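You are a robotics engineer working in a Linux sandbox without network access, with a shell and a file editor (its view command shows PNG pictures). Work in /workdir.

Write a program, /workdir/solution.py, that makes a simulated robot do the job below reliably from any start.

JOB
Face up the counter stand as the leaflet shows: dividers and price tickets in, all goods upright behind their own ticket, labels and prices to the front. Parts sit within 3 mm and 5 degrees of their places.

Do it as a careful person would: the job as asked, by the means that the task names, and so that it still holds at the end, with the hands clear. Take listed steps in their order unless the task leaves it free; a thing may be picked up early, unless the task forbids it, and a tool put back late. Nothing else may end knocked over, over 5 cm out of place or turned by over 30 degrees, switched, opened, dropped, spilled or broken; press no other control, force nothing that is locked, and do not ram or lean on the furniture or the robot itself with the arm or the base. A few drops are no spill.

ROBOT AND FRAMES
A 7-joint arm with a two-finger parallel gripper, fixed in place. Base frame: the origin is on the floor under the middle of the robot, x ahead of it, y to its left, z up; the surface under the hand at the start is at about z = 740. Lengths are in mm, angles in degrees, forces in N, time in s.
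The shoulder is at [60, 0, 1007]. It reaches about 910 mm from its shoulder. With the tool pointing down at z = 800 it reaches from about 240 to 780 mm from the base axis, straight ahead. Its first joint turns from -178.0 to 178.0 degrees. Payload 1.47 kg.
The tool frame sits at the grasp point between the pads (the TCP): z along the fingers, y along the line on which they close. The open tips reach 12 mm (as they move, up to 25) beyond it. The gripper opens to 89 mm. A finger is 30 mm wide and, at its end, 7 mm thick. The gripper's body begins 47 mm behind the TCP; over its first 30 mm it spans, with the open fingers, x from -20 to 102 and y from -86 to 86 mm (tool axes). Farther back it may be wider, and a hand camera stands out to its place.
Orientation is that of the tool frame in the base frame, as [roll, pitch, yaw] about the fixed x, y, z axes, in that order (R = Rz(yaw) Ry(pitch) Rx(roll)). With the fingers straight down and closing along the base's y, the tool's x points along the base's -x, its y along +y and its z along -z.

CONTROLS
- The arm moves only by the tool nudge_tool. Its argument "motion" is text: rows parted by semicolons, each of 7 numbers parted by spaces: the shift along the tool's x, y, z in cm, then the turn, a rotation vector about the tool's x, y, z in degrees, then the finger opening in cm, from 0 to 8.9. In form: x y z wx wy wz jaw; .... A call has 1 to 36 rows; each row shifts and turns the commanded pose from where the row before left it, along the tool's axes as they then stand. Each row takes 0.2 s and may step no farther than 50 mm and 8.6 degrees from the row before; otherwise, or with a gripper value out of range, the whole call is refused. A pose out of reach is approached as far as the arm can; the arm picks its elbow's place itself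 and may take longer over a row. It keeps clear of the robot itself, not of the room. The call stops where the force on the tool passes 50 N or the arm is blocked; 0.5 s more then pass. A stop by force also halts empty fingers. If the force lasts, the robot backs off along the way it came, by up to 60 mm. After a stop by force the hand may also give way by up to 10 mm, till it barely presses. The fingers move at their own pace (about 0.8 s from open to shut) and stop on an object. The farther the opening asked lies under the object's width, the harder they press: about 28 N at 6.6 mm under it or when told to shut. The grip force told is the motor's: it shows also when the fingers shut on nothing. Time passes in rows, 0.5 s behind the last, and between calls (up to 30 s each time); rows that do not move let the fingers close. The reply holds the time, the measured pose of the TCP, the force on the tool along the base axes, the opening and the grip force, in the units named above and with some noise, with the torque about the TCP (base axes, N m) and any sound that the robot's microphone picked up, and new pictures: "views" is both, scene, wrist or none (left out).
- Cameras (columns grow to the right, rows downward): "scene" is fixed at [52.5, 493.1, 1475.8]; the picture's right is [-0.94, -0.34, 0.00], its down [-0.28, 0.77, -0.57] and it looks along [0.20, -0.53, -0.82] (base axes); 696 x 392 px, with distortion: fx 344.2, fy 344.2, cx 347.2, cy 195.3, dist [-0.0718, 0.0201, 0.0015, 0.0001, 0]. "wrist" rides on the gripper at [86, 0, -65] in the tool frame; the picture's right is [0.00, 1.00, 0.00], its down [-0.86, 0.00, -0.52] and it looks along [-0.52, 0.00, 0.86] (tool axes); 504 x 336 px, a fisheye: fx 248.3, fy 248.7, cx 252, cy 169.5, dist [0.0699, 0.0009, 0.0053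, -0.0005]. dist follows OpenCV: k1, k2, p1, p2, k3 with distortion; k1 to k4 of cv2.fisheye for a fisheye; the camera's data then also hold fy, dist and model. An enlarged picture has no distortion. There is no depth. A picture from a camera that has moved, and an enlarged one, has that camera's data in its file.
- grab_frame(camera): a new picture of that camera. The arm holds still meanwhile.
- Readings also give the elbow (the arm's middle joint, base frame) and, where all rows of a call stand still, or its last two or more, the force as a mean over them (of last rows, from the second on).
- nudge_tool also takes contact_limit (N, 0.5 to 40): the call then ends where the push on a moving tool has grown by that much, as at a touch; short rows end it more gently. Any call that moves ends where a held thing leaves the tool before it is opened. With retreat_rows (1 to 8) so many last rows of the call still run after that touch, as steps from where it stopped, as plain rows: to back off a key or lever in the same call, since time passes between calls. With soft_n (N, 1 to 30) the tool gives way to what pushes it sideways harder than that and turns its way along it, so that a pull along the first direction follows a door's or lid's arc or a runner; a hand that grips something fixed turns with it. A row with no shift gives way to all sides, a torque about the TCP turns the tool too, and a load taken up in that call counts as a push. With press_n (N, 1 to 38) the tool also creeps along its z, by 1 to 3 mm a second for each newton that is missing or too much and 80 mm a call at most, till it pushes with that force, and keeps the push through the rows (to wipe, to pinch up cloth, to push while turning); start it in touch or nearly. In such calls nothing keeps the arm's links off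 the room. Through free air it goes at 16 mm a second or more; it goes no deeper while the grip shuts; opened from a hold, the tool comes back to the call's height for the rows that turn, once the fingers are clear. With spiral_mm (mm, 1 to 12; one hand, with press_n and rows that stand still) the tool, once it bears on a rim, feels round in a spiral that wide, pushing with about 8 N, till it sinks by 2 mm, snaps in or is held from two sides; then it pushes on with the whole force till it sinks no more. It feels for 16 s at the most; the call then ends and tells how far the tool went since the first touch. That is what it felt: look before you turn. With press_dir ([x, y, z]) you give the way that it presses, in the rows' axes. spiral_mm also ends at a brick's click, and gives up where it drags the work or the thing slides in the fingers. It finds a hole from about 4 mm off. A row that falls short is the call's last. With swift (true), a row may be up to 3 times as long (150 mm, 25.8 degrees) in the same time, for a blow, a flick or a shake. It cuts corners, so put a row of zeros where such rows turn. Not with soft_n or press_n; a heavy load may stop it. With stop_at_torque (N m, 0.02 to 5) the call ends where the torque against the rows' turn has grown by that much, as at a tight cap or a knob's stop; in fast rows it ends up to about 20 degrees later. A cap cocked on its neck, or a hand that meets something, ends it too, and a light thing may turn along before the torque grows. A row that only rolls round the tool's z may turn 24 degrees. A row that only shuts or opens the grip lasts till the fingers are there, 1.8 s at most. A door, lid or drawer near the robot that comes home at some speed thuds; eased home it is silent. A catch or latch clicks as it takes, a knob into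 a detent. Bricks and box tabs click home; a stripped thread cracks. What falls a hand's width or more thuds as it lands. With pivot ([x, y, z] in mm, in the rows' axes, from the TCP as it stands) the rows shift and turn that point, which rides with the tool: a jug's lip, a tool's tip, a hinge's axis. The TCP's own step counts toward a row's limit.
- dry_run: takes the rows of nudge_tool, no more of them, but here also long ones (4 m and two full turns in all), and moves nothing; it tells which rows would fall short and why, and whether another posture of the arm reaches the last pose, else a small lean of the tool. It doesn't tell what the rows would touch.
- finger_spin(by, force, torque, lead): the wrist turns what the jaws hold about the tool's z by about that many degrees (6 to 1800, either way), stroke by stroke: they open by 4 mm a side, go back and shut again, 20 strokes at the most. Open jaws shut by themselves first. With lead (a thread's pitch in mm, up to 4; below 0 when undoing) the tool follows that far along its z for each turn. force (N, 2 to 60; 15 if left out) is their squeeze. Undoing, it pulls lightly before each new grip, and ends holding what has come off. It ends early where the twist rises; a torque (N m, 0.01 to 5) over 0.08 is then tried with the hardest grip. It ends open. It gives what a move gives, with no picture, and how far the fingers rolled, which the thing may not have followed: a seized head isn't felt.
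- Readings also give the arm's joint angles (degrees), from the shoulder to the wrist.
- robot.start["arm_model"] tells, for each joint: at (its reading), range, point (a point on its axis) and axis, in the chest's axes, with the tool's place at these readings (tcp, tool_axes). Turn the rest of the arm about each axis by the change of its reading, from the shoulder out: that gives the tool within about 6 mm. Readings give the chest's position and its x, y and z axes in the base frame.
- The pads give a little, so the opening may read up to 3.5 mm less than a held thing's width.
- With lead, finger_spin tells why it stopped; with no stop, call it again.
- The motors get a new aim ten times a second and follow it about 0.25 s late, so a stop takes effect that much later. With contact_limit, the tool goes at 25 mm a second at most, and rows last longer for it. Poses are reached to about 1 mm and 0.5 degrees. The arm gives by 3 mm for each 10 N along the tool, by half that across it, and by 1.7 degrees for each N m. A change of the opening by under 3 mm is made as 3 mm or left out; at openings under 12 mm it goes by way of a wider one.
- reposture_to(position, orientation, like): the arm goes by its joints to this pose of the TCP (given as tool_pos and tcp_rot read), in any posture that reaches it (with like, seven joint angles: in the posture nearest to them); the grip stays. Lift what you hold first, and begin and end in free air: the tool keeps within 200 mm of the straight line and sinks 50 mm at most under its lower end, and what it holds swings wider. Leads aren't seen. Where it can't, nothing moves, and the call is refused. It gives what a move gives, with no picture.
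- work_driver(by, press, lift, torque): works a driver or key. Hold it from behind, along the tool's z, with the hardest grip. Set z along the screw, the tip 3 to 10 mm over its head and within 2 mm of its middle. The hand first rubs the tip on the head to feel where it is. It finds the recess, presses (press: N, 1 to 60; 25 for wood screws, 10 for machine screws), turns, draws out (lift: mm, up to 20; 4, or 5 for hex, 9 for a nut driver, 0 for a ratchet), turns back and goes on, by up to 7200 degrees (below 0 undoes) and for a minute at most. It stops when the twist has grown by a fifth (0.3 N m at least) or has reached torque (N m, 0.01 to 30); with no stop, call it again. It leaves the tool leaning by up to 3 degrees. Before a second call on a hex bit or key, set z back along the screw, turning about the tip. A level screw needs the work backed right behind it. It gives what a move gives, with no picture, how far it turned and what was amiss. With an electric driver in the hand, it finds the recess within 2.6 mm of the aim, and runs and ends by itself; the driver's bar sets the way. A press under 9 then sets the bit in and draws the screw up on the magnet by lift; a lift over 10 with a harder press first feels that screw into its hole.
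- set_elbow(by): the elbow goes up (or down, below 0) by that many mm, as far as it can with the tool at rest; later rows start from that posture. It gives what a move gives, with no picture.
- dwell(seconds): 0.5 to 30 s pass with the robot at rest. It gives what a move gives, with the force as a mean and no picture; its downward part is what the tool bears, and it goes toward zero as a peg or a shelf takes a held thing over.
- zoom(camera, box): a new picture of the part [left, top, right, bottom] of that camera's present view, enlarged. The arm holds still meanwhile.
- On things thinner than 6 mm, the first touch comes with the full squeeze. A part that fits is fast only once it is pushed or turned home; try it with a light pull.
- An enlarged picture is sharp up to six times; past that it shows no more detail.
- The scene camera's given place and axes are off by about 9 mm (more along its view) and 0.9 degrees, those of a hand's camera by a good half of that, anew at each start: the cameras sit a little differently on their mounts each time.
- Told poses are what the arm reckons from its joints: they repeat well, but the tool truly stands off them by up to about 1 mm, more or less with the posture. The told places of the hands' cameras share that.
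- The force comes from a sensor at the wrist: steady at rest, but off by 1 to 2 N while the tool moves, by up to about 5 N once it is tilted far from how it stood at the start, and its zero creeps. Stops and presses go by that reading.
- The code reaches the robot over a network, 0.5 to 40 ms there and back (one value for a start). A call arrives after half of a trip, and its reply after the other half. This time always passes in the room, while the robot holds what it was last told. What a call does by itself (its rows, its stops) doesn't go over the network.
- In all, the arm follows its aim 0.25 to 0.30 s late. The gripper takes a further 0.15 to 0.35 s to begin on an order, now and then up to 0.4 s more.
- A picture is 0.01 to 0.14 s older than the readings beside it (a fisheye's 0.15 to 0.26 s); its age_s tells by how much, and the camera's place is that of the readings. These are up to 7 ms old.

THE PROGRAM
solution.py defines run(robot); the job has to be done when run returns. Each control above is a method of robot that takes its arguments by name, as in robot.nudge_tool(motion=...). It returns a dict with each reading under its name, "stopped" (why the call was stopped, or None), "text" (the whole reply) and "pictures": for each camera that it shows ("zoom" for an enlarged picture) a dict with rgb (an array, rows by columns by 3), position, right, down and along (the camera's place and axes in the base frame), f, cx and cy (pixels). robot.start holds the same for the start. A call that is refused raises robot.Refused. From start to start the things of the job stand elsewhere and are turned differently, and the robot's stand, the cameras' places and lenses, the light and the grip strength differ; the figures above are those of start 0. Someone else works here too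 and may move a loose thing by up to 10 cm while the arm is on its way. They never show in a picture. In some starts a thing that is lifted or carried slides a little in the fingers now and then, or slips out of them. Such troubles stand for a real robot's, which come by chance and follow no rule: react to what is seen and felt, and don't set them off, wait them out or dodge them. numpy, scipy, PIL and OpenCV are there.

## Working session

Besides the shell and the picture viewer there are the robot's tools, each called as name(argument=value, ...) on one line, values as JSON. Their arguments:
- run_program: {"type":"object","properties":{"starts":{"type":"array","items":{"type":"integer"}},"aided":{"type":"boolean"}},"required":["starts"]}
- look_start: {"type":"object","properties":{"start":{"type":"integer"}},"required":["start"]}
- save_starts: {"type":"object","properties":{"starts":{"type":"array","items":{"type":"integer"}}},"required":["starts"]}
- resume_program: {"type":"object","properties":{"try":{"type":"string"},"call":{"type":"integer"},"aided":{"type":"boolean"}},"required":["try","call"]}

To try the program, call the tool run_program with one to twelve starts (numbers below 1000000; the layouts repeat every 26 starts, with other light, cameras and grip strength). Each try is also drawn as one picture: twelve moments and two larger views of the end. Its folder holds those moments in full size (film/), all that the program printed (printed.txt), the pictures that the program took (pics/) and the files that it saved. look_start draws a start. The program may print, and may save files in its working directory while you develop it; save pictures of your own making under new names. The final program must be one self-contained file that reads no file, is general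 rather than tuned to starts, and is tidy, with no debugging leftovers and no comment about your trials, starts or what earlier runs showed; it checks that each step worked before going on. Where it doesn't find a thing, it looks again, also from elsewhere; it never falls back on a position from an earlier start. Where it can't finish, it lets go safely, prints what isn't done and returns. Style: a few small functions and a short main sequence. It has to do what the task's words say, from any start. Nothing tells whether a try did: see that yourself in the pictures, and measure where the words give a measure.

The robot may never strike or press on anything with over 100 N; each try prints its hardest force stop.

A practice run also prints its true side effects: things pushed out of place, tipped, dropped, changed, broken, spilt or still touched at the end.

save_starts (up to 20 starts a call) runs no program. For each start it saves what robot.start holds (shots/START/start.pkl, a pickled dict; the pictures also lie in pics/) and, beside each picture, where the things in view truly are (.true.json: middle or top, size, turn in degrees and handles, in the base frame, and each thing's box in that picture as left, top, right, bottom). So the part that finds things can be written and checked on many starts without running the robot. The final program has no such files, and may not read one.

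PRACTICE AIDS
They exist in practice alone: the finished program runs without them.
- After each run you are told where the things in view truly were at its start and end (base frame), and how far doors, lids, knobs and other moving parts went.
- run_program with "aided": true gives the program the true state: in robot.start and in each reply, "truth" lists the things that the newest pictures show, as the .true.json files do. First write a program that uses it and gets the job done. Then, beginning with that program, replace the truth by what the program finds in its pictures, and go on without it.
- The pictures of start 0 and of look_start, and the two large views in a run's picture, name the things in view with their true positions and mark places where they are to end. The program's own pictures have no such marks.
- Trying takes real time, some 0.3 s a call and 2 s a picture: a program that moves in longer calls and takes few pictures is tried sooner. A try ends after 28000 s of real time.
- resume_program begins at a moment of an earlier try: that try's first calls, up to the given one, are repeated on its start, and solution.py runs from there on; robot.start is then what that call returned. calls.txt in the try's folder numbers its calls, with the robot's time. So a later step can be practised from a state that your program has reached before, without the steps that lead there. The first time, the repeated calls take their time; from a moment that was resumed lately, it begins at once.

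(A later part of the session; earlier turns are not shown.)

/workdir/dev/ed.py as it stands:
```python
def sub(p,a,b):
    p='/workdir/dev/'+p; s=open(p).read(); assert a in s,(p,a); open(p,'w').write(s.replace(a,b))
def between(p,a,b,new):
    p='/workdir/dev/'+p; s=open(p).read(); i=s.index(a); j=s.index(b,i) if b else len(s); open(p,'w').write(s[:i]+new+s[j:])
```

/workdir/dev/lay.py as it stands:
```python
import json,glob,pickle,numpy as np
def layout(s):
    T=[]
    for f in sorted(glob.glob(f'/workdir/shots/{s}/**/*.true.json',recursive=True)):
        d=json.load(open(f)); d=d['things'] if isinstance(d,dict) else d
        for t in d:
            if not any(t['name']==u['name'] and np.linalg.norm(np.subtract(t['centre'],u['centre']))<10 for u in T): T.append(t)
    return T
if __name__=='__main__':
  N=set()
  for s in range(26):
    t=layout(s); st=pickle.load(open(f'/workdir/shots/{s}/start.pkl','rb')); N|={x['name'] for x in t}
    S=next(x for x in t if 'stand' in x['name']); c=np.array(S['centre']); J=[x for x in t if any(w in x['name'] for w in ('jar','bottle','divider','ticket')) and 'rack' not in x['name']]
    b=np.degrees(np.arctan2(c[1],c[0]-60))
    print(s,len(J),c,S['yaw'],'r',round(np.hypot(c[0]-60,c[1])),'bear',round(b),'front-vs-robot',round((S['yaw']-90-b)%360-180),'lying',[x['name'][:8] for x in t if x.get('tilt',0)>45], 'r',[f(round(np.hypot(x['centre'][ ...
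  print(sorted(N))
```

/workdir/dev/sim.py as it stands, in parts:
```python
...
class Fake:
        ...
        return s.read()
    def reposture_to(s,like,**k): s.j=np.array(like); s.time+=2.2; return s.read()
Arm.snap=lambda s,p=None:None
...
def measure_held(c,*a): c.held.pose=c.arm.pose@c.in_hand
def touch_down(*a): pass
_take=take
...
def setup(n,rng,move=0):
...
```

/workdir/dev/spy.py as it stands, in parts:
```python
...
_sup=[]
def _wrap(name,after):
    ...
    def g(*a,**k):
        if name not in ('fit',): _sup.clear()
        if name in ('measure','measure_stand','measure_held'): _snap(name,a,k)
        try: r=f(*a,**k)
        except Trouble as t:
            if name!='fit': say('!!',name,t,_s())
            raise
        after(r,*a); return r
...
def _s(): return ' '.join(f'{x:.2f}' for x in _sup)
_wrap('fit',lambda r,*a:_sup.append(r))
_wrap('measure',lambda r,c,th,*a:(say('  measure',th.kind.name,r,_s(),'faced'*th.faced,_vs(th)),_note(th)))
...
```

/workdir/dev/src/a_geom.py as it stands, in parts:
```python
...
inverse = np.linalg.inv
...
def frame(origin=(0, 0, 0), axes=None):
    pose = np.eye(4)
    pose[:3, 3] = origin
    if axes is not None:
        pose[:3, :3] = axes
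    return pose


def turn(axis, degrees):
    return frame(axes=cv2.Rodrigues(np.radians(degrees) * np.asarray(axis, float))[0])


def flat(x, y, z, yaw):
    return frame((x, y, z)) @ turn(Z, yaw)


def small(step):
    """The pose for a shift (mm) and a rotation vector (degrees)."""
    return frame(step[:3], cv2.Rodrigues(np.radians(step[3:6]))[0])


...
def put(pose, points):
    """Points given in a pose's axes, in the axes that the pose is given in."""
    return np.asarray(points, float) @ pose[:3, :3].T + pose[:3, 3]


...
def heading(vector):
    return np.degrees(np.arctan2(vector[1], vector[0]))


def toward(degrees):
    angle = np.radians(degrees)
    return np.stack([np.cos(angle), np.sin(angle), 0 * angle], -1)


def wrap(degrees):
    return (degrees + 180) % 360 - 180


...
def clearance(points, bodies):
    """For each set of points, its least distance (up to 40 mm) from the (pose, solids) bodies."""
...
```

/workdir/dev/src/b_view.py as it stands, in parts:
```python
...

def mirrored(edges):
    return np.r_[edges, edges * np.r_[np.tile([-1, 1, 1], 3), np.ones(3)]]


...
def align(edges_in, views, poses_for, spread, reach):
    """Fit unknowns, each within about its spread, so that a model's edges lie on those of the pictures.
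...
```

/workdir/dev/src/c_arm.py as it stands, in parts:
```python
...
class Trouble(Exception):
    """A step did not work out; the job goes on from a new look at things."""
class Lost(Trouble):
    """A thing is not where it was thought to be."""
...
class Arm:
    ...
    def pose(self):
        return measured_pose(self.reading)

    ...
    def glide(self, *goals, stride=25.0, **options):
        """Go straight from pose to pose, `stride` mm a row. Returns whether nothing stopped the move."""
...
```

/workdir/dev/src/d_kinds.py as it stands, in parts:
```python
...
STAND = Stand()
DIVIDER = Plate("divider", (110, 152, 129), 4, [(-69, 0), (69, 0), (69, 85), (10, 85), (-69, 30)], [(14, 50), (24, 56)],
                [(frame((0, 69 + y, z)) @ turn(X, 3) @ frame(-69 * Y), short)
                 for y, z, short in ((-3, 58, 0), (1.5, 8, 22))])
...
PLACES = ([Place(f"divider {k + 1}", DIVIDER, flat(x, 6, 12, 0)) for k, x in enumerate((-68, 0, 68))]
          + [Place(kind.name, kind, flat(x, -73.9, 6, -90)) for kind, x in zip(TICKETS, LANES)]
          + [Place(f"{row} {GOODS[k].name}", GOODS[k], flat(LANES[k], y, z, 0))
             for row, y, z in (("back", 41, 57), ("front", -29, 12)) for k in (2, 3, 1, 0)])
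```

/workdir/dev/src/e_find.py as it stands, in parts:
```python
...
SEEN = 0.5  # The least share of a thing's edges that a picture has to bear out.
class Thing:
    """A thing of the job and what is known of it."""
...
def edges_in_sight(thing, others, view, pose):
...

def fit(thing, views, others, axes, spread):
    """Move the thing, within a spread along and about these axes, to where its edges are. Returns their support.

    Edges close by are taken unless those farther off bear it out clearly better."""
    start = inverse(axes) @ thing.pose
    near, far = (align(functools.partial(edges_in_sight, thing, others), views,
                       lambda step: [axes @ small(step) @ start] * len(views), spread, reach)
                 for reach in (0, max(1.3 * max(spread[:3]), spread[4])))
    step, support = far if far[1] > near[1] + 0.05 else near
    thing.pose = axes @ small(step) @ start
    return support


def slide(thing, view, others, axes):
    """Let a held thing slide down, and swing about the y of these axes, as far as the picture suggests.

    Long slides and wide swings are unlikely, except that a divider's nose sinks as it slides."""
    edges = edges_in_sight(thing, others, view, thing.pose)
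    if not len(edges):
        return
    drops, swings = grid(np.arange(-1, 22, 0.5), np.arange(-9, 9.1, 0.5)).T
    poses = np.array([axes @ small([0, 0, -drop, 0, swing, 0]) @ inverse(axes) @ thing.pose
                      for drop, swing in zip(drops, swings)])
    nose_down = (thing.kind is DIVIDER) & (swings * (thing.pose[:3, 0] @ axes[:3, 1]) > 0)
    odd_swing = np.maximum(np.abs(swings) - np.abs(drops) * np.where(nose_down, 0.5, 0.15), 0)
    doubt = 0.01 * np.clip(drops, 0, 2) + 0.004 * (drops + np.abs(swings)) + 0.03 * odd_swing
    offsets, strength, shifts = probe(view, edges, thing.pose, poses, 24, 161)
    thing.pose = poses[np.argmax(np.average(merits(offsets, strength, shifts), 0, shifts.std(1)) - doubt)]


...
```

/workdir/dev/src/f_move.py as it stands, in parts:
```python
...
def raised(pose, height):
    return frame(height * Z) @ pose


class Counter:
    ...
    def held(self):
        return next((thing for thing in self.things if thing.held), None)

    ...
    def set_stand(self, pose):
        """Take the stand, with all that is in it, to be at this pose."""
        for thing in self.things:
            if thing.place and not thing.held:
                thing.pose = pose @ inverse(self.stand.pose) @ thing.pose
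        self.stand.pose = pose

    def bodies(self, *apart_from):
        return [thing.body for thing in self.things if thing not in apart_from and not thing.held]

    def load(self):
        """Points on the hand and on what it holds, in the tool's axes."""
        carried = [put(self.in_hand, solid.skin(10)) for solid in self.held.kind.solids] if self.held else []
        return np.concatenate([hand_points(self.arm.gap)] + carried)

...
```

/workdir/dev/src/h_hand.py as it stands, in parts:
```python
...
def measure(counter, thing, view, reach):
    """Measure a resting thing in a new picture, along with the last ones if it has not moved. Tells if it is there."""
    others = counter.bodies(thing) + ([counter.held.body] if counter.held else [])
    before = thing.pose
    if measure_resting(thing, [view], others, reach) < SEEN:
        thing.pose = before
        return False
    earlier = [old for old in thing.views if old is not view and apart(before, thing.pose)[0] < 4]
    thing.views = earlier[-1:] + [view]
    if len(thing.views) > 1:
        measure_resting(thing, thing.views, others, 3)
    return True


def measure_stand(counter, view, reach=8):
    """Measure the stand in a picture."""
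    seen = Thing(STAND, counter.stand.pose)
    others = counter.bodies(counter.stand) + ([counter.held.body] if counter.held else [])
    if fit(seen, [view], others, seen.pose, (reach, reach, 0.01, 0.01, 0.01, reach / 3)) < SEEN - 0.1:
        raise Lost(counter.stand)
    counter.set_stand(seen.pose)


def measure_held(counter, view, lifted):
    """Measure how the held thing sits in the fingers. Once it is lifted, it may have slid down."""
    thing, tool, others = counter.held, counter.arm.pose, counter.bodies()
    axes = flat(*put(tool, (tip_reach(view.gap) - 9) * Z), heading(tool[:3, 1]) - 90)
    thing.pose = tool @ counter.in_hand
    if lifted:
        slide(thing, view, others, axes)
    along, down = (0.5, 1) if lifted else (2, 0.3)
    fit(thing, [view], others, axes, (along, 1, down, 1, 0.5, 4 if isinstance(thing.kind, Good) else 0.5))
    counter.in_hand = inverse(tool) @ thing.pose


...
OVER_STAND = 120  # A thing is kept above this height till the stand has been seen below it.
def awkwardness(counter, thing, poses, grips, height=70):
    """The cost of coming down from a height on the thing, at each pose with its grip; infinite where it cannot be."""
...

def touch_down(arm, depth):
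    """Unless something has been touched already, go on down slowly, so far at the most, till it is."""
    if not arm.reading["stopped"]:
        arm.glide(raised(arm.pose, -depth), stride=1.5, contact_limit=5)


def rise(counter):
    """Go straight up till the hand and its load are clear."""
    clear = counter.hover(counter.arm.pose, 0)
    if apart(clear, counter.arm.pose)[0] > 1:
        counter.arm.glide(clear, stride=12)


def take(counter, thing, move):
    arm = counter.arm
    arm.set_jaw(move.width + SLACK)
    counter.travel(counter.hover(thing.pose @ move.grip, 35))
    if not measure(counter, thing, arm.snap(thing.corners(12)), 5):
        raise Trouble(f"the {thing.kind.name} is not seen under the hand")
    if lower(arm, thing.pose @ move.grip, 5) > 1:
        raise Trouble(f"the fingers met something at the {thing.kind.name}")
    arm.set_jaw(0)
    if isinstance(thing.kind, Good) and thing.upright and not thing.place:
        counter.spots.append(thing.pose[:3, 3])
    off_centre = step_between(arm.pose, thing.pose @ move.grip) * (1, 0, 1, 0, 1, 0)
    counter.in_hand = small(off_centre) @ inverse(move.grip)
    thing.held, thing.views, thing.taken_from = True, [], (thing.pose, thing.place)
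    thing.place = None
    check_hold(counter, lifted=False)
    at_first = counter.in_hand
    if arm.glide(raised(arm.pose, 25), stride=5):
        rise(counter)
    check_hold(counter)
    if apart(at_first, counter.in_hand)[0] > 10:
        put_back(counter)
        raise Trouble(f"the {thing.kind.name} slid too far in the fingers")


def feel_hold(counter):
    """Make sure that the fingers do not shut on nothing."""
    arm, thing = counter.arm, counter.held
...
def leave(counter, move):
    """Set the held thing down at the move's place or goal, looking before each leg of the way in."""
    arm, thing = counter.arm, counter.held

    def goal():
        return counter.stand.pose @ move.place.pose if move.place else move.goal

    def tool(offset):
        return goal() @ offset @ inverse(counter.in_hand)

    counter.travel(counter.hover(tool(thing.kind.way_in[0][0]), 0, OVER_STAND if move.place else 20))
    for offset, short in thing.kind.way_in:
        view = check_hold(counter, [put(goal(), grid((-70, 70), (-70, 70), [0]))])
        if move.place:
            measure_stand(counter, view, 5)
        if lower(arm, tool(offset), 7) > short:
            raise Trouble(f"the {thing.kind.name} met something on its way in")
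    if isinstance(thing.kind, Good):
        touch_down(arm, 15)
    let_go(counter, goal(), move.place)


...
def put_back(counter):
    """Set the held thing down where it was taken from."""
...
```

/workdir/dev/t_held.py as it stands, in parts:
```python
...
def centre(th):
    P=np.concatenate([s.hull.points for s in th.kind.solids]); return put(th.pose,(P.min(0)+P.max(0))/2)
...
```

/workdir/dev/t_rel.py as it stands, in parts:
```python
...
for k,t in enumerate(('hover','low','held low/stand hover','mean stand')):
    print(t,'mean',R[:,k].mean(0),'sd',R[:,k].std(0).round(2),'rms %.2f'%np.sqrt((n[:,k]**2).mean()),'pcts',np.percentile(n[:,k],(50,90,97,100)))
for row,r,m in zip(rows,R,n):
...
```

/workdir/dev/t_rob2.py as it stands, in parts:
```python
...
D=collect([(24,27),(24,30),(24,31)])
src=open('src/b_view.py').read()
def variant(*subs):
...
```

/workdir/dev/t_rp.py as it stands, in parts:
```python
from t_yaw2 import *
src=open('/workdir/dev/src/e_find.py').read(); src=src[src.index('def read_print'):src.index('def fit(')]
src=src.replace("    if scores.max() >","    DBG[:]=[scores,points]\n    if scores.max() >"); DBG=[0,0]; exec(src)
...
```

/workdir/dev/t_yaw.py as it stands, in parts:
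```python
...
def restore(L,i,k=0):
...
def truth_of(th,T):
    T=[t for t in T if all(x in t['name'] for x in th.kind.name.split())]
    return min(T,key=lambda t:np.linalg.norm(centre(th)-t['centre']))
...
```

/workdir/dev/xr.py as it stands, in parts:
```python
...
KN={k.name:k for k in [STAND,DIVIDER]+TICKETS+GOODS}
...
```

View /workdir/dev/a.png

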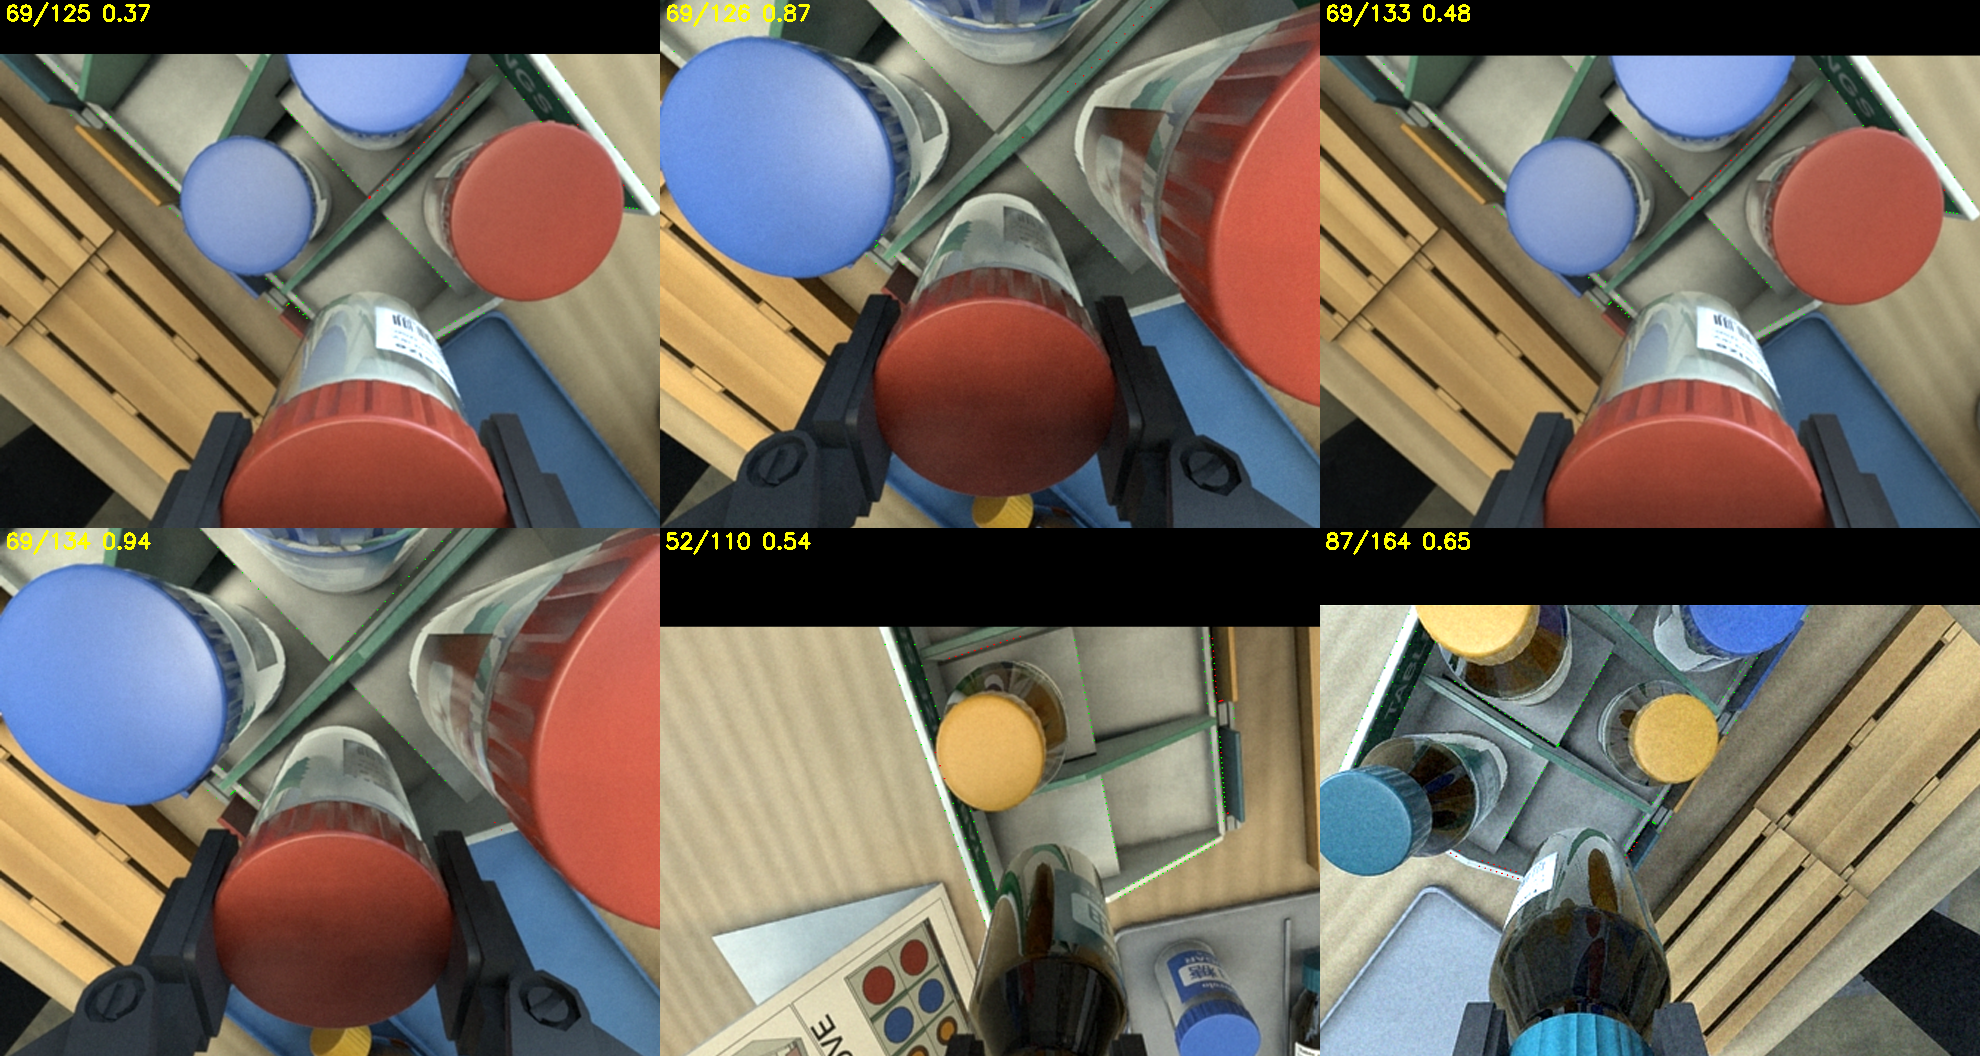

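```bash
cd /workdir/dev; export OMP_NUM_THREADS=1 OPENBLAS_NUM_THREADS=1; cat > t_joint0.py <<'E'
from t_yaw import *
D=[]
for run,start in [(32,52),(32,53),(32,55),(32,60),(32,61),(32,62),(36,69),(36,86),(36,87)]:
    L=load(run,start); prev=None
    for i in range(min(len(L),280)):
        C=L[i].get('calls',[])
        if [c['name'] for c in C]!=['measure_held','measure_stand']: prev=None; continue
        s=C[1]; held=[t for t in s['things'] if t[3]][0]
        if not isinstance(KN[held[0]],Good): continue
        cur={k:v for k,v in L[i].items()}; cur['rgb']=cur['rgb'].astype(np.uint8); cur['i']=i
        if prev and prev['calls'][1]['tool'][2,3]-s['tool'][2,3]>15: D.append((f'{start}/{i}',L[0]['mount'],prev,cur)); prev=None
        else: prev=cur
    del L
pickle.dump(D,open('/tmp/joint0.pkl','wb')); print(len(D))
E
python t_joint0.py
cat > t_joint.py <<'E'
from t_yaw import *
D=pickle.load(open('/tmp/joint0.pkl','rb'))
def moved(pose,E): return np.c_[put(pose,E[:,:3]),E[:,3:6]@pose[:3,:3].T,E[:,6:9]@pose[:3,:3].T,E[:,9:]]
def model(c,mode,loads):
    S=c.stand; placed=[t for t in c.things if t.place and not t.held and (t.kind is DIVIDER and mode>0 or isinstance(t.kind,Good) and mode>1)]
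    def f(v,pose):
        E=edges_in_sight(S,c.bodies(S)+loads[id(v)],v,pose)
        if mode: E=E[~((np.abs((np.abs(E[:,0])+34)%68-34)<3)&(np.abs(E[:,0])<100)&(E[:,1]>0)&(E[:,1]<74)&(np.abs(E[:,3])<.1))]
        rows=[E]
        for t in placed:
            inside=t.place.pose if t.kind is DIVIDER else inverse(S.pose)@t.pose
            e=edges_in_sight(t,c.bodies(t)+loads[id(v)],v,pose@inside)
            rows.append(moved(inside,e[::1 if t.kind is DIVIDER else 3]))
        return np.concatenate(rows)
    return f
def go(f,views,pose,spread,both=True):
    R=[align(f,views,lambda st:[pose@small(st)]*len(views),spread,r) for r in ((0,1.3*spread[0]) if both else (0,))]
    step,s=R[-1] if R[-1][1]>R[0][1]+.05 else R[0]
    return pose@small(step),s
mode=int(sys.argv[1]); rows=[]; rng=np.random.default_rng(0)
for lab,M,a,b in D:
    items=[]
    for p in (a,b):
        LL={0:{'mount':M},p['i']:p}; c,name,args,kw=restore(LL,p['i'],1); items.append((c,args[0]))
    loads={id(v):[cc.held.body] for cc,v in items}; c=items[0][0]; V=[v for _,v in items]; f=model(c,mode,loads); sp=(5,5,.01,.01,.01,1.7)
    th=items[1][0].held; t=truth_of(th,b['truth']); ts=truth_of(c.stand,b['truth']); S=flat(*ts['centre'][:2],740,ts['yaw'])
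    if np.linalg.norm(centre(c.stand)-ts['centre'])>6: continue
    H,sh=go(f,V[:1],c.stand.pose,sp); Lo,sl=go(f,V[1:],H,sp); J,sj=go(f,V,H,(2.9,2.9,.01,.01,.01,1),False)
    _,sf=go(f,V[1:],H@flat(*(rng.uniform(12,80)*toward(rng.uniform(0,360)))[:2],0,rng.uniform(-5,5)),sp)
    true=put(inverse(S),t['centre']); h=centre(th)
    rows.append([np.r_[(put(inverse(P),h)-true)[:2],s] for P,s in ((H,sh),(Lo,sl),(J,sj),(J,sf))])
    if min(sh,sl)<.55 or max(np.hypot(*r[:2]) for r in rows[-1])>2.2: print(lab,*np.round(rows[-1][:3],2).tolist())
R=np.array(rows); n=np.linalg.norm(R[...,:2],axis=2); np.set_printoptions(precision=2)
for b,s in enumerate(('hover','low','joint','false')): print(mode,s,R[:,b,:2].mean(0),R[:,b,:2].std(0),'rms %.2f'%np.sqrt((n[:,b]**2).mean()),np.percentile(n[:,b],(50,90,97,100)),'sup',np.percentile(R[:,b,2],(0,5,50,95,100)))
E
(python t_joint.py 0 > /tmp/j0; python t_joint.py 1 >/tmp/j1) & python t_joint.py 2 > /tmp/j2; wait; cat /tmp/j0 /tmp/j1 /tmp/j2
```

```text
79
52/111 [0.08, -2.12, 0.54] [-0.05, -1.79, 0.6] [0.03, -1.93, 0.56]
55/146 [0.13, -2.25, 0.88] [0.03, -0.91, 0.78] [0.12, -1.92, 0.77]
61/259 [1.52, 0.01, 0.65] [1.11, 0.04, 0.48] [1.36, 0.02, 0.58]
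61/266 [-0.34, 0.8, 0.76] [-2.23, 1.02, 0.76] [-0.41, 0.92, 0.61]
62/142 [-0.14, 0.72, 0.77] [-0.58, 0.58, 0.52] [-0.29, 0.65, 0.69]
69/126 [2.55, 0.36, 0.54] [2.8, 0.35, 0.78] [2.7, 0.35, 0.62]
69/134 [-0.01, 0.47, 0.48] [-1.41, 0.68, 0.92] [-0.05, 0.53, 0.34]
86/145 [-0.77, 1.02, 0.96] [-3.15, 1.09, 0.97] [-0.83, 1.05, 0.83]
86/152 [-1.41, 0.89, 0.96] [-3.03, 1.07, 0.93] [-1.48, 0.97, 0.96]
86/159 [-0.54, 1.19, 0.96] [-2.32, 1.43, 0.98] [-0.6, 1.3, 0.97]
86/166 [-0.27, 1.41, 0.98] [2.22, 1.23, 1.0] [-0.03, 1.32, 0.83]
87/165 [-2.45, 1.53, 0.65] [-1.02, 0.8, 0.56] [-1.74, 1.11, 0.72]
0 hover [-0.06  0.01] [0.71 0.83] rms 1.10 [0.87 1.68 2.21 2.89] sup [0.48 0.57 0.82 0.98 1.  ]
0 low [-0.14 -0.03] [0.91 0.78] rms 1.21 [0.84 1.73 2.79 3.33] sup [0.48 0.56 0.77 0.99 1.  ]
0 joint [-0.06 -0.02] [0.67 0.8 ] rms 1.04 [0.81 1.65 2.01 2.73] sup [0.2  0.56 0.78 0.97 0.99]
0 false [-0.06 -0.02] [0.67 0.8 ] rms 1.04 [0.81 1.65 2.01 2.73] sup [0.   0.04 0.2  0.48 0.84]
52/95 [-0.08, -0.01, 0.74] [-0.29, -0.44, 0.52] [-0.16, -0.05, 0.63]
55/118 [-0.38, -0.81, 0.48] [-0.44, 0.14, 0.7] [-0.46, -0.75, 0.48]
55/146 [0.09, -2.23, 0.88] [0.19, -1.06, 0.74] [0.14, -1.95, 0.77]
60/101 [0.06, 0.19, 0.96] [0.47, -0.03, 0.5] [0.06, 0.05, 0.88]
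69/148 [0.68, -0.5, 0.68] [-0.49, -0.58, 0.52] [0.01, -0.55, 0.56]
86/122 [-1.0, -0.29, 0.81] [-0.66, -0.26, 0.51] [-0.98, -0.28, 0.77]
86/131 [0.06, -0.37, 0.65] [-0.17, 0.73, 0.53] [-0.04, -0.43, 0.57]
1 hover [-0.14 -0.04] [0.57 0.82] rms 1.01 [0.83 1.56 1.98 2.23] sup [0.48 0.65 0.84 0.96 0.99]
1 low [-0.15 -0.08] [0.64 0.78] rms 1.03 [0.87 1.53 1.8  2.08] sup [0.5  0.53 0.78 0.92 0.97]
1 joint [-0.17 -0.07] [0.56 0.78] rms 0.98 [0.81 1.55 1.79 2.  ] sup [0.4  0.6  0.81 0.93 0.97]
1 false [-0.17 -0.07] [0.56 0.78] rms 0.98 [0.81 1.55 1.79 2.  ] sup [0.   0.04 0.2  0.44 0.56]
55/146 [-0.05, -2.34, 0.94] [-0.02, -1.7, 0.75] [-0.1, -2.05, 0.78]
69/148 [0.14, -0.49, 0.61] [-0.25, -0.59, 0.54] [-0.01, -0.54, 0.56]
86/131 [0.01, -0.14, 0.75] [-0.28, -0.31, 0.55] [-0.12, -0.18, 0.64]
2 hover [-0.19 -0.02] [0.56 0.82] rms 1.01 [0.8  1.51 2.01 2.34] sup [0.61 0.68 0.82 0.95 0.98]
2 low [-0.13 -0.06] [0.57 0.8 ] rms 0.99 [0.84 1.53 1.75 2.09] sup [0.54 0.57 0.75 0.9  0.92]
2 joint [-0.19 -0.04] [0.54 0.8 ] rms 0.98 [0.81 1.54 1.84 2.05] sup [0.55 0.64 0.78 0.91 0.93]
2 false [-0.19 -0.04] [0.54 0.8 ] rms 0.98 [0.81 1.54 1.84 2.05] sup [0.   0.04 0.21 0.39 0.52]
```

```bash
cd /workdir/dev; export OMP_NUM_THREADS=1 OPENBLAS_NUM_THREADS=1; python - <<'E'
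from ed import *
sub('src/b_view.py','''def mirrored(edges):''','''def moved(pose, edges):
    return np.c_[put(pose, edges[:, :3]), edges[:, 3:6] @ pose[:3, :3].T, edges[:, 6:9] @ pose[:3, :3].T, edges[:, 9:]]


def mirrored(edges):''')
between('src/e_find.py','def fit(thing','def slide(','''def best_pose(edges_in, pose, views, axes, spread):
    """The pose, within a spread along and about these axes, at which a model's edges are seen, and their support.

    Edges close by are taken unless those farther off bear it out clearly better."""
    start = inverse(axes) @ pose
    near, far = (align(edges_in, views, lambda step: [axes @ small(step) @ start] * len(views), spread, reach)
                 for reach in (0, max(1.3 * max(spread[:3]), spread[4])))
    step, support = far if far[1] > near[1] + 0.05 else near
    return axes @ small(step) @ start, support


def fit(thing, views, others, axes, spread):
    """Move the thing to where its edges are. Returns their support."""
    thing.pose, support = best_pose(functools.partial(edges_in_sight, thing, others), thing.pose, views, axes, spread)
    return support


''')
between('src/h_hand.py','def measure_stand(','def measure_held(','''def measure_stand(counter, view, reach=8):
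    """Measure the stand in a picture, by its own edges and by those of the things that have been seen in it."""
    stand, carried = counter.stand, [counter.held.body] if counter.held else []
    edges = edges_in_sight(stand, counter.bodies(stand) + carried, view, stand.pose)
    rows = [edges[clearance(put(stand.pose, edges[:, None, :3]), counter.bodies(stand)) > 1.2]]
    for thing in counter.things:
        if thing.place and thing.views:
            edges = edges_in_sight(thing, counter.bodies(thing) + carried, view, thing.pose)
            rows.append(moved(inverse(stand.pose) @ thing.pose, edges[::3 if isinstance(thing.kind, Good) else 1]))
    edges, spread = np.concatenate(rows), (reach, reach, 0.01, 0.01, 0.01, reach / 3)
    pose, support = best_pose(lambda *_: edges, stand.pose, [view], stand.pose, spread)
    if support < SEEN - 0.05:
        raise Lost(stand)
    counter.set_stand(pose)


''')
sub('src/h_hand.py','''    others = counter.bodies(thing) + ([counter.held.body] if counter.held else [])
    before = thing.pose
    if measure_resting''','''    before, others = thing.pose, counter.bodies(thing)
    if measure_resting''')
sub('spy.py',"_wrap('fit',lambda r,*a:_sup.append(r))","_wrap('best_pose',lambda r,*a:_sup.append(r[1]))")
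sub('spy.py',"if name not in ('fit',)","if name not in ('best_pose',)")
sub('spy.py',"if name!='fit'","if name!='best_pose'")
E
cat > t_joint2.py <<'E'
from t_yaw import *
import copy
G=measure_stand.__globals__; sup=[]; _bp=G['best_pose']
def bp(*a):
    r=_bp(*a); sup.append(r[1]); return r
G['best_pose']=bp
D=pickle.load(open('/tmp/joint0.pkl','rb')); rows=[]; rng=np.random.default_rng(0); nominal=int(sys.argv[1])
def ms(c,v):
    try: measure_stand(c,v,5)
    except Lost: pass
    return c.stand.pose,sup[-1]
for lab,M,a,b in D:
    items=[]
    for p in (a,b):
        LL={0:{'mount':M},p['i']:p}; c,name,args,kw=restore(LL,p['i'],1); items.append((c,args[0]))
        for t in c.things:
            t.views=t.vn
            if nominal and t.place and isinstance(t.kind,Plate): t.pose=c.stand.pose@t.place.pose
    c=items[0][0]; th=items[1][0].held; t=truth_of(th,b['truth']); ts=truth_of(c.stand,b['truth']); S=flat(*ts['centre'][:2],740,ts['yaw'])
    if np.linalg.norm(centre(c.stand)-ts['centre'])>6: continue
    H,sh=ms(c,items[0][1]); c=items[1][0]; c.set_stand(H); Lo,sl=ms(c,items[1][1])
    c.set_stand(H@flat(*(rng.uniform(12,80)*toward(rng.uniform(0,360)))[:2],0,rng.uniform(-5,5))); _,sf=ms(c,items[1][1])
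    true=put(inverse(S),t['centre']); h=centre(th)
    rows.append([np.r_[(put(inverse(P),h)-true)[:2],s] for P,s in ((H,sh),(Lo,sl),(Lo,sf))])
    if min(sh,sl)<.55 or max(np.hypot(*r[:2]) for r in rows[-1])>2.2: print(lab,*np.round(rows[-1][:2],2).tolist())
R=np.array(rows); n=np.linalg.norm(R[...,:2],axis=2); np.set_printoptions(precision=2)
for b,s in enumerate(('hover','low','false')): print(nominal,s,R[:,b,:2].mean(0),R[:,b,:2].std(0),'rms %.2f'%np.sqrt((n[:,b]**2).mean()),np.percentile(n[:,b],(50,90,97,100)),'sup',np.percentile(R[:,b,2],(0,5,50,95,100)))
E
python t_joint2.py 0 > /tmp/j0 & python t_joint2.py 1 > /tmp/j1; wait; cat /tmp/j0 /tmp/j1
```

```text
55/146 [-0.13, -2.55, 0.9] [-0.22, -2.04, 0.78]
0 hover [-0.16 -0.03] [0.56 0.84] rms 1.02 [0.77 1.54 1.93 2.55] sup [0.67 0.74 0.83 0.91 0.97]
0 low [-0.14 -0.04] [0.59 0.8 ] rms 1.01 [0.85 1.53 1.8  2.11] sup [0.59 0.65 0.75 0.83 0.87]
0 false [-0.14 -0.04] [0.59 0.8 ] rms 1.01 [0.85 1.53 1.8  2.11] sup [0.03 0.06 0.18 0.39 0.58]
55/146 [-0.05, -2.63, 0.87] [-0.06, -2.16, 0.75]
1 hover [-0.17 -0.11] [0.56 0.85] rms 1.03 [0.78 1.52 1.97 2.63] sup [0.62 0.7  0.82 0.91 0.94]
1 low [-0.11 -0.15] [0.57 0.82] rms 1.02 [0.87 1.51 1.73 2.17] sup [0.56 0.6  0.75 0.86 0.92]
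1 false [-0.11 -0.15] [0.57 0.82] rms 1.02 [0.87 1.51 1.73 2.17] sup [0.04 0.06 0.19 0.41 0.58]
```

```bash
cd /workdir/dev; export OMP_NUM_THREADS=1 OPENBLAS_NUM_THREADS=1; cat > t_st.py <<'E'
from t_yaw import *
G=measure_stand.__globals__; sup=[]; _bp=G['best_pose']
def bp(*a):
    r=_bp(*a); sup.append(r[1]); return r
G['best_pose']=bp
def ms(c,v,r):
    try: measure_stand(c,v,r)
    except Lost: pass
    return sup[-1]
rng=np.random.default_rng(0); R={}
for run,start in eval(sys.argv[1]):
    L=load(run,start)
    for i in range(min(len(L),180)):
        for k,s in enumerate(L[i].get('calls',[])):
            if s['name']!='measure_stand': continue
            c,name,args,kw=restore(L,i,k); t=truth_of(c.stand,L[i]['truth'])
            if not(np.linalg.norm(centre(c.stand)-t['centre'])<4 and abs(wrap(heading(c.stand.pose[:3,0])-t['yaw']))<3): continue
            for th in c.things: th.views=th.vn
            key=type(c.held.kind).__name__+c.held.kind.name[-3:]*isinstance(c.held.kind,Plate) if c.held else 'look'
            reach=args[1] if len(args)>1 else 8; old=[f for f in L[i].get('fits',[]) if f[0]=='stand']
            c.set_stand(c.stand.pose@flat(*rng.uniform(-1.5,1.5,2),0,rng.uniform(-.5,.5))); s=ms(c,args[0],reach)
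            e=np.linalg.norm((centre(c.stand)-t['centre'])[:2]); e0=np.linalg.norm((centre(Thing(STAND,old[-1][1]))-t['centre'])[:2]) if old else 3
            c.set_stand(c.stand.pose@flat(*(rng.uniform(reach+7,80)*toward(rng.uniform(0,360)))[:2],0,rng.uniform(-5,5))); f=ms(c,args[0],reach)
            R.setdefault(key,[]).append((s,e,e0,f))
            if s<.55 or e>2: print(start,i,key,f'{s:.2f} {e:.1f} {e0:.1f}')
    del L
np.set_printoptions(precision=2)
for k,r in R.items():
    r=np.array(r); print(k,len(r),'support',np.percentile(r[:,0],(0,5,50)),'err',np.percentile(r[:,1],(50,90,100)),'old',np.percentile(r[:,2],(50,90,100)),'false',np.percentile(r[:,3],(50,90,97,100)))
E
python t_st.py "[(32,52),(32,53),(32,55),(32,60)]" > /tmp/j0 & python t_st.py "[(32,61),(32,62),(36,69),(36,86),(36,87)]" > /tmp/j1; wait; cat /tmp/j0 /tmp/j1
```

```text
52 110 Good 0.73 2.0 2.0
55 18 Plateder 0.95 2.2 2.2
55 19 Plateder 0.95 2.2 2.2
55 20 look 0.93 2.2 2.2
55 45 look 0.83 2.0 1.9
55 93 Good 0.75 2.2 2.1
55 94 look 0.80 2.3 1.9
55 102 look 0.82 2.5 2.3
55 132 Good 0.75 2.0 2.4
55 145 Good 0.91 2.1 1.6
55 147 look 0.85 2.2 2.2
60 52 Plateket 0.54 1.5 1.2
Plateder 24 support [0.6  0.63 0.88] err [0.78 1.51 2.18] old [0.74 1.5  2.2 ] false [0.13 0.3  0.47 0.55]
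look 68 support [0.71 0.74 0.84] err [0.64 1.79 2.45] old [0.71 1.75 2.25] false [0.2  0.34 0.41 0.78]
Plateket 32 support [0.54 0.62 0.77] err [0.89 1.57 1.8 ] old [0.9  1.61 1.77] false [0.13 0.35 0.39 0.4 ]
Good 61 support [0.62 0.65 0.78] err [0.97 1.9  2.2 ] old [1.   2.03 3.53] false [0.2  0.33 0.39 0.41]
61 141 Plateket 0.46 1.4 1.2
61 150 look 0.86 2.1 1.9
86 57 Plateket 0.53 0.4 0.8
86 60 Plateket 0.51 1.2 0.9
87 35 Plateder 0.81 2.6 2.7
87 43 Plateket 0.74 2.3 0.8
87 68 Plateket 0.54 1.4 1.7
87 69 look 0.84 2.1 2.1
87 119 Good 0.62 2.3 2.0
87 134 Good 0.72 2.1 2.6
87 136 look 0.83 2.4 2.4
Plateder 33 support [0.61 0.69 0.91] err [0.82 1.7  2.63] old [0.78 1.76 2.68] false [0.12 0.33 0.45 0.47]
look 81 support [0.66 0.74 0.82] err [0.77 1.88 2.42] old [0.81 1.95 2.41] false [0.23 0.35 0.46 0.88]
Plateket 46 support [0.46 0.54 0.77] err [0.92 1.54 2.27] old [1.   1.58 2.63] false [0.18 0.36 0.42 0.82]
Good 73 support [0.58 0.67 0.77] err [0.71 1.62 2.31] old [0.86 1.91 3.05] false [0.21 0.33 0.38 0.51]
```

```bash
cd /workdir/dev; export OMP_NUM_THREADS=1 OPENBLAS_NUM_THREADS=1; python - <<'E'
from ed import *
sub('src/h_hand.py',"support < SEEN - 0.05","support < SEEN - 0.1")
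sub('src/i_job.py','''        put_back(counter)
    with contextlib.suppress(Lost):
        return look_at_stand''','''        put_back(counter)
    for thing in counter.things:
        if thing.place and isinstance(thing.kind, Good):
            thing.views = []
    with contextlib.suppress(Lost):
        return look_at_stand''')
between('src/h_hand.py','def touch_down','def rise(','''def touch_down(arm, depth):
    """Unless something has been touched already, go on down slowly, so far at the most. Tells if there is a touch."""
    return arm.reading["stopped"] or not arm.glide(raised(arm.pose, -depth), stride=1.5, contact_limit=5)


''')
sub('src/h_hand.py','''    if isinstance(thing.kind, Good):
        touch_down(arm, 15)
''','''    if isinstance(thing.kind, Good) and not touch_down(arm, 15):
        raise Trouble(f"the {thing.kind.name} found nothing to stand on")
''')
sub('sim.py','def touch_down(*a): pass','def touch_down(*a): return True')
from lay import layout
import numpy as np
for n in range(26):
    T=layout(n); S=next(t for t in T if 'stand' in t['name']); c=np.array(S['centre'][:2])-(60,0); b=np.degrees(np.arctan2(c[1],c[0]))
    print(n,S['centre'][:2],S['yaw'],'r %.0f bearing %.0f sideon %.0f'%(np.linalg.norm(c),b,(S['yaw']+90-b+180)%360-180))
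for t in layout(2): print(t['name'],t['centre'],t['size'],t['yaw'],t['tilt'])
E
ls ../shots/2/ ../shots/2/pics
```

```text
0 [510.0, 126.0] -88.0 r 467 bearing 16 sideon -14
1 [340.0, 484.0] -53.0 r 559 bearing 60 sideon -23
2 [512.0, 554.0] 31.0 r 715 bearing 51 sideon 70
3 [317.0, 503.0] -40.0 r 565 bearing 63 sideon -13
4 [531.0, 214.0] -91.0 r 517 bearing 24 sideon -25
5 [312.0, 484.0] -40.0 r 546 bearing 62 sideon -12
6 [442.0, 511.0] -26.0 r 638 bearing 53 sideon 11
7 [384.0, 428.0] -32.0 r 537 bearing 53 sideon 5
8 [516.0, 193.0] -85.0 r 495 bearing 23 sideon -18
9 [484.0, 528.0] -37.0 r 677 bearing 51 sideon 2
10 [397.0, 456.0] -50.0 r 567 bearing 54 sideon -14
11 [404.0, 472.0] -60.0 r 584 bearing 54 sideon -24
12 [385.0, 504.0] -28.0 r 600 bearing 57 sideon 5
13 [333.0, 480.0] -44.0 r 552 bearing 60 sideon -14
14 [344.0, 452.0] -40.0 r 534 bearing 58 sideon -8
15 [291.0, 481.0] -45.0 r 534 bearing 64 sideon -19
16 [445.0, 492.0] -49.0 r 625 bearing 52 sideon -11
17 [408.0, 505.0] -41.0 r 613 bearing 55 sideon -6
18 [306.0, 505.0] -59.0 r 562 bearing 64 sideon -33
19 [322.0, 541.0] -41.0 r 601 bearing 64 sideon -15
20 [523.0, 40.0] -103.0 r 465 bearing 5 sideon -18
21 [497.0, 541.0] -44.0 r 695 bearing 51 sideon -5
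22 [326.0, 543.0] -48.0 r 605 bearing 64 sideon -22
23 [515.0, 149.0] -102.0 r 479 bearing 18 sideon -30
24 [364.0, 415.0] -39.0 r 514 bearing 54 sideon -3
25 [414.0, 458.0] -32.0 r 579 bearing 52 sideon 6
counter stand [512.0, 554.0, 802.0] [280.0, 160.0, 125.0] 31.0 0
lane divider [268.0, 431.0, 787.0] [4.0, 138.0, 85.0] 45.0 0
lane divider [293.0, 456.0, 787.0] [4.0, 138.0, 85.0] 45.0 0
lane divider [319.0, 482.0, 787.0] [4.0, 138.0, 85.0] 45.0 0
soy sauce price ticket [450.0, 342.0, 764.0] [52.0, 3.0, 38.0] -45.0 0
small soy sauce bottle [156.0, 651.0, 767.0] [46.0, 46.0, 150.0] 45.0 90
small soy sauce bottle [674.0, 274.0, 819.0] [46.0, 46.0, 150.0] 123.0 0
vinegar price ticket [356.0, 351.0, 764.0] [52.0, 3.0, 38.0] -45.0 0
small vinegar bottle [223.0, 725.0, 819.0] [46.0, 46.0, 150.0] -120.0 0
small vinegar bottle [597.0, 210.0, 767.0] [46.0, 46.0, 150.0] -137.0 90
sugar price ticket [408.0, 299.0, 764.0] [52.0, 3.0, 38.0] -45.0 0
small sugar jar [282.0, 665.0, 795.0] [51.0, 51.0, 102.0] 15.0 0
small sugar jar [617.0, 335.0, 795.0] [51.0, 51.0, 102.0] 173.0 0
salt price ticket [398.0, 394.0, 764.0] [52.0, 3.0, 38.0] -45.0 0
small salt jar [163.0, 784.0, 795.0] [51.0, 51.0, 102.0] 85.0 0
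small salt jar [731.0, 212.0, 795.0] [51.0, 51.0, 102.0] -102.0 0
../shots/2/:
pics
start.pkl

../shots/2/pics:
000_scene.json
000_scene.png
000_scene.true.json
000_wrist.json
000_wrist.png
000_wrist.true.json
```

look_start(start=2)

```text
clock: 0.0
tool_pos: [391.4, 8.0, 1049.1]
tcp_rot: [180.0, -0.1, 179.9]
wrist_force: [0.0, 0.0, 0.0]
wrist_torque: [0.0, 0.0, 0.0]
finger_gap: 88.7
gripper_force: 0.0
joint angles: [82.2, -59.8, -48.8, 126.5, -41.1, 99.2, -135.5]
elbow: [66.8, -239.0, 1184.0]
chest position: [-0.0, 0.1, 1007.0]
chest axes: [[1.0, 0.0, 0.0], [0.0, 1.0, 0.0], [0.0, 0.0, 1.0]]
pictures: runs/038_start2/pics/000_scene.png, runs/038_start2/pics/000_wrist.png
```

View /workdir/runs/038_start2/pics/000_scene.png

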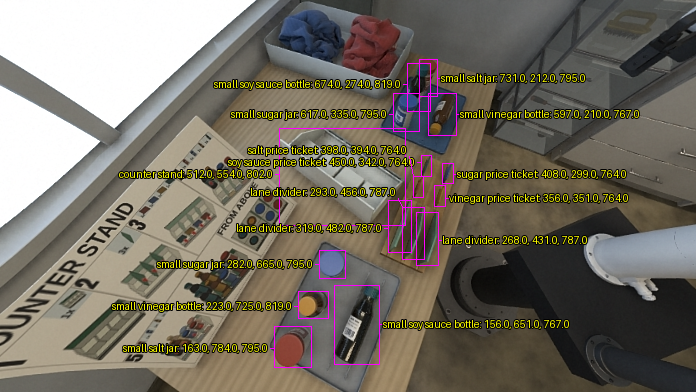

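```bash
cd /workdir; ls runs | tail -4; ls runs/035_start2 runs/035_start2/pics | head -30; cut -c1-160 runs/035_start2/printed.txt | head -20
```

```text
036_start73
036_start86
036_start87
038_start2
runs/035_start2:
pics

runs/035_start2/pics:
000_scene.json
000_scene.png
000_wrist.json
000_wrist.pngcut: runs/035_start2/printed.txt: No such file or directory
```

```bash
cd /workdir/dev; export OMP_NUM_THREADS=1 OPENBLAS_NUM_THREADS=1; sed -i 's/    def reposture_to(s,like/    def set_elbow(s,by): return s.read()\n    def reposture_to(s,like/' sim.py; cat > t_l2.py <<'E'
from sim import *
r,c=setup(2,None); P0=c.stand.pose; loose=c.things[1:]
for dyaw,shift in eval(sys.argv[1]):
    c.stand.pose=frame(-shift*toward(51))@P0@turn(Z,dyaw); c.things=[c.stand]; out=[]
    for pl in PLACES:
        th=Thing(pl.kind,c.stand.pose@pl.pose); c.things+=loose
        a=awkwardness(c,th,th.pose,pl.kind.grips,OVER_STAND+40-pl.pose[2,3]); c.things=[t for t in c.things if t not in loose]+[th]; th.place=pl
        out.append(f'{np.isfinite(a).sum()}:{a.min():.1f}')
    print(dyaw,shift,' '.join(out),flush=True)
E
python t_l2.py "[(0,0),(-15,0),(-20,0),(-25,0),(-28,0)]" > /tmp/j0 & python t_l2.py "[(0,30),(0,45),(-15,15),(-25,10),(-25,25)]" > /tmp/j1; wait; cat /tmp/j0 /tmp/j1
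```

```text
0 0 9:0.0 2:0.9 0:inf 10:3.4 6:3.4 6:3.6 2:4.2 70:0.0 9:1.1 146:0.0 321:0.0 28:0.0 0:inf 92:0.0 238:0.0
-15 0 8:0.0 4:0.1 0:inf 11:3.4 10:3.4 6:3.5 4:3.9 63:0.1 7:2.7 110:0.0 200:0.0 48:0.0 0:inf 112:0.0 231:0.0
-20 0 7:0.0 4:0.1 0:inf 10:3.4 9:3.4 6:3.5 4:3.6 65:0.0 5:2.6 97:0.0 192:0.0 60:0.0 2:4.9 124:0.0 231:0.0
-25 0 7:0.0 4:0.1 1:1.9 10:3.4 10:3.4 8:3.5 4:3.6 69:0.1 4:2.5 95:0.0 172:0.0 71:0.0 2:4.2 127:0.0 233:0.0
-28 0 6:0.0 4:0.1 2:1.3 12:3.4 9:3.4 8:3.5 4:3.6 66:0.0 4:2.5 90:0.0 167:0.0 74:0.0 2:3.9 129:0.0 233:0.0
0 30 12:0.0 6:0.0 0:inf 10:3.4 8:3.4 4:3.5 4:3.6 92:0.0 17:0.1 197:0.0 363:0.0 50:0.0 0:inf 175:0.0 261:0.0
0 45 12:0.0 8:0.0 0:inf 9:3.4 8:3.4 6:3.5 4:3.6 130:0.0 29:0.1 243:0.0 399:0.0 62:0.0 2:4.1 189:0.0 264:0.0
-15 15 8:0.0 5:0.0 0:inf 11:3.4 10:3.4 8:3.5 4:3.6 77:0.0 9:0.4 146:0.0 300:0.0 66:0.0 2:4.4 130:0.0 249:0.0
-25 10 8:0.0 5:0.0 2:1.1 12:3.4 9:3.4 8:3.5 4:3.6 69:0.0 9:1.0 106:0.0 192:0.0 77:0.0 2:3.6 132:0.0 241:0.0
-25 25 8:0.0 6:0.1 2:0.2 12:3.4 11:3.4 8:3.4 6:3.6 89:0.0 9:0.1 146:0.0 228:0.0 92:0.0 2:3.6 199:0.0 249:0.0
```

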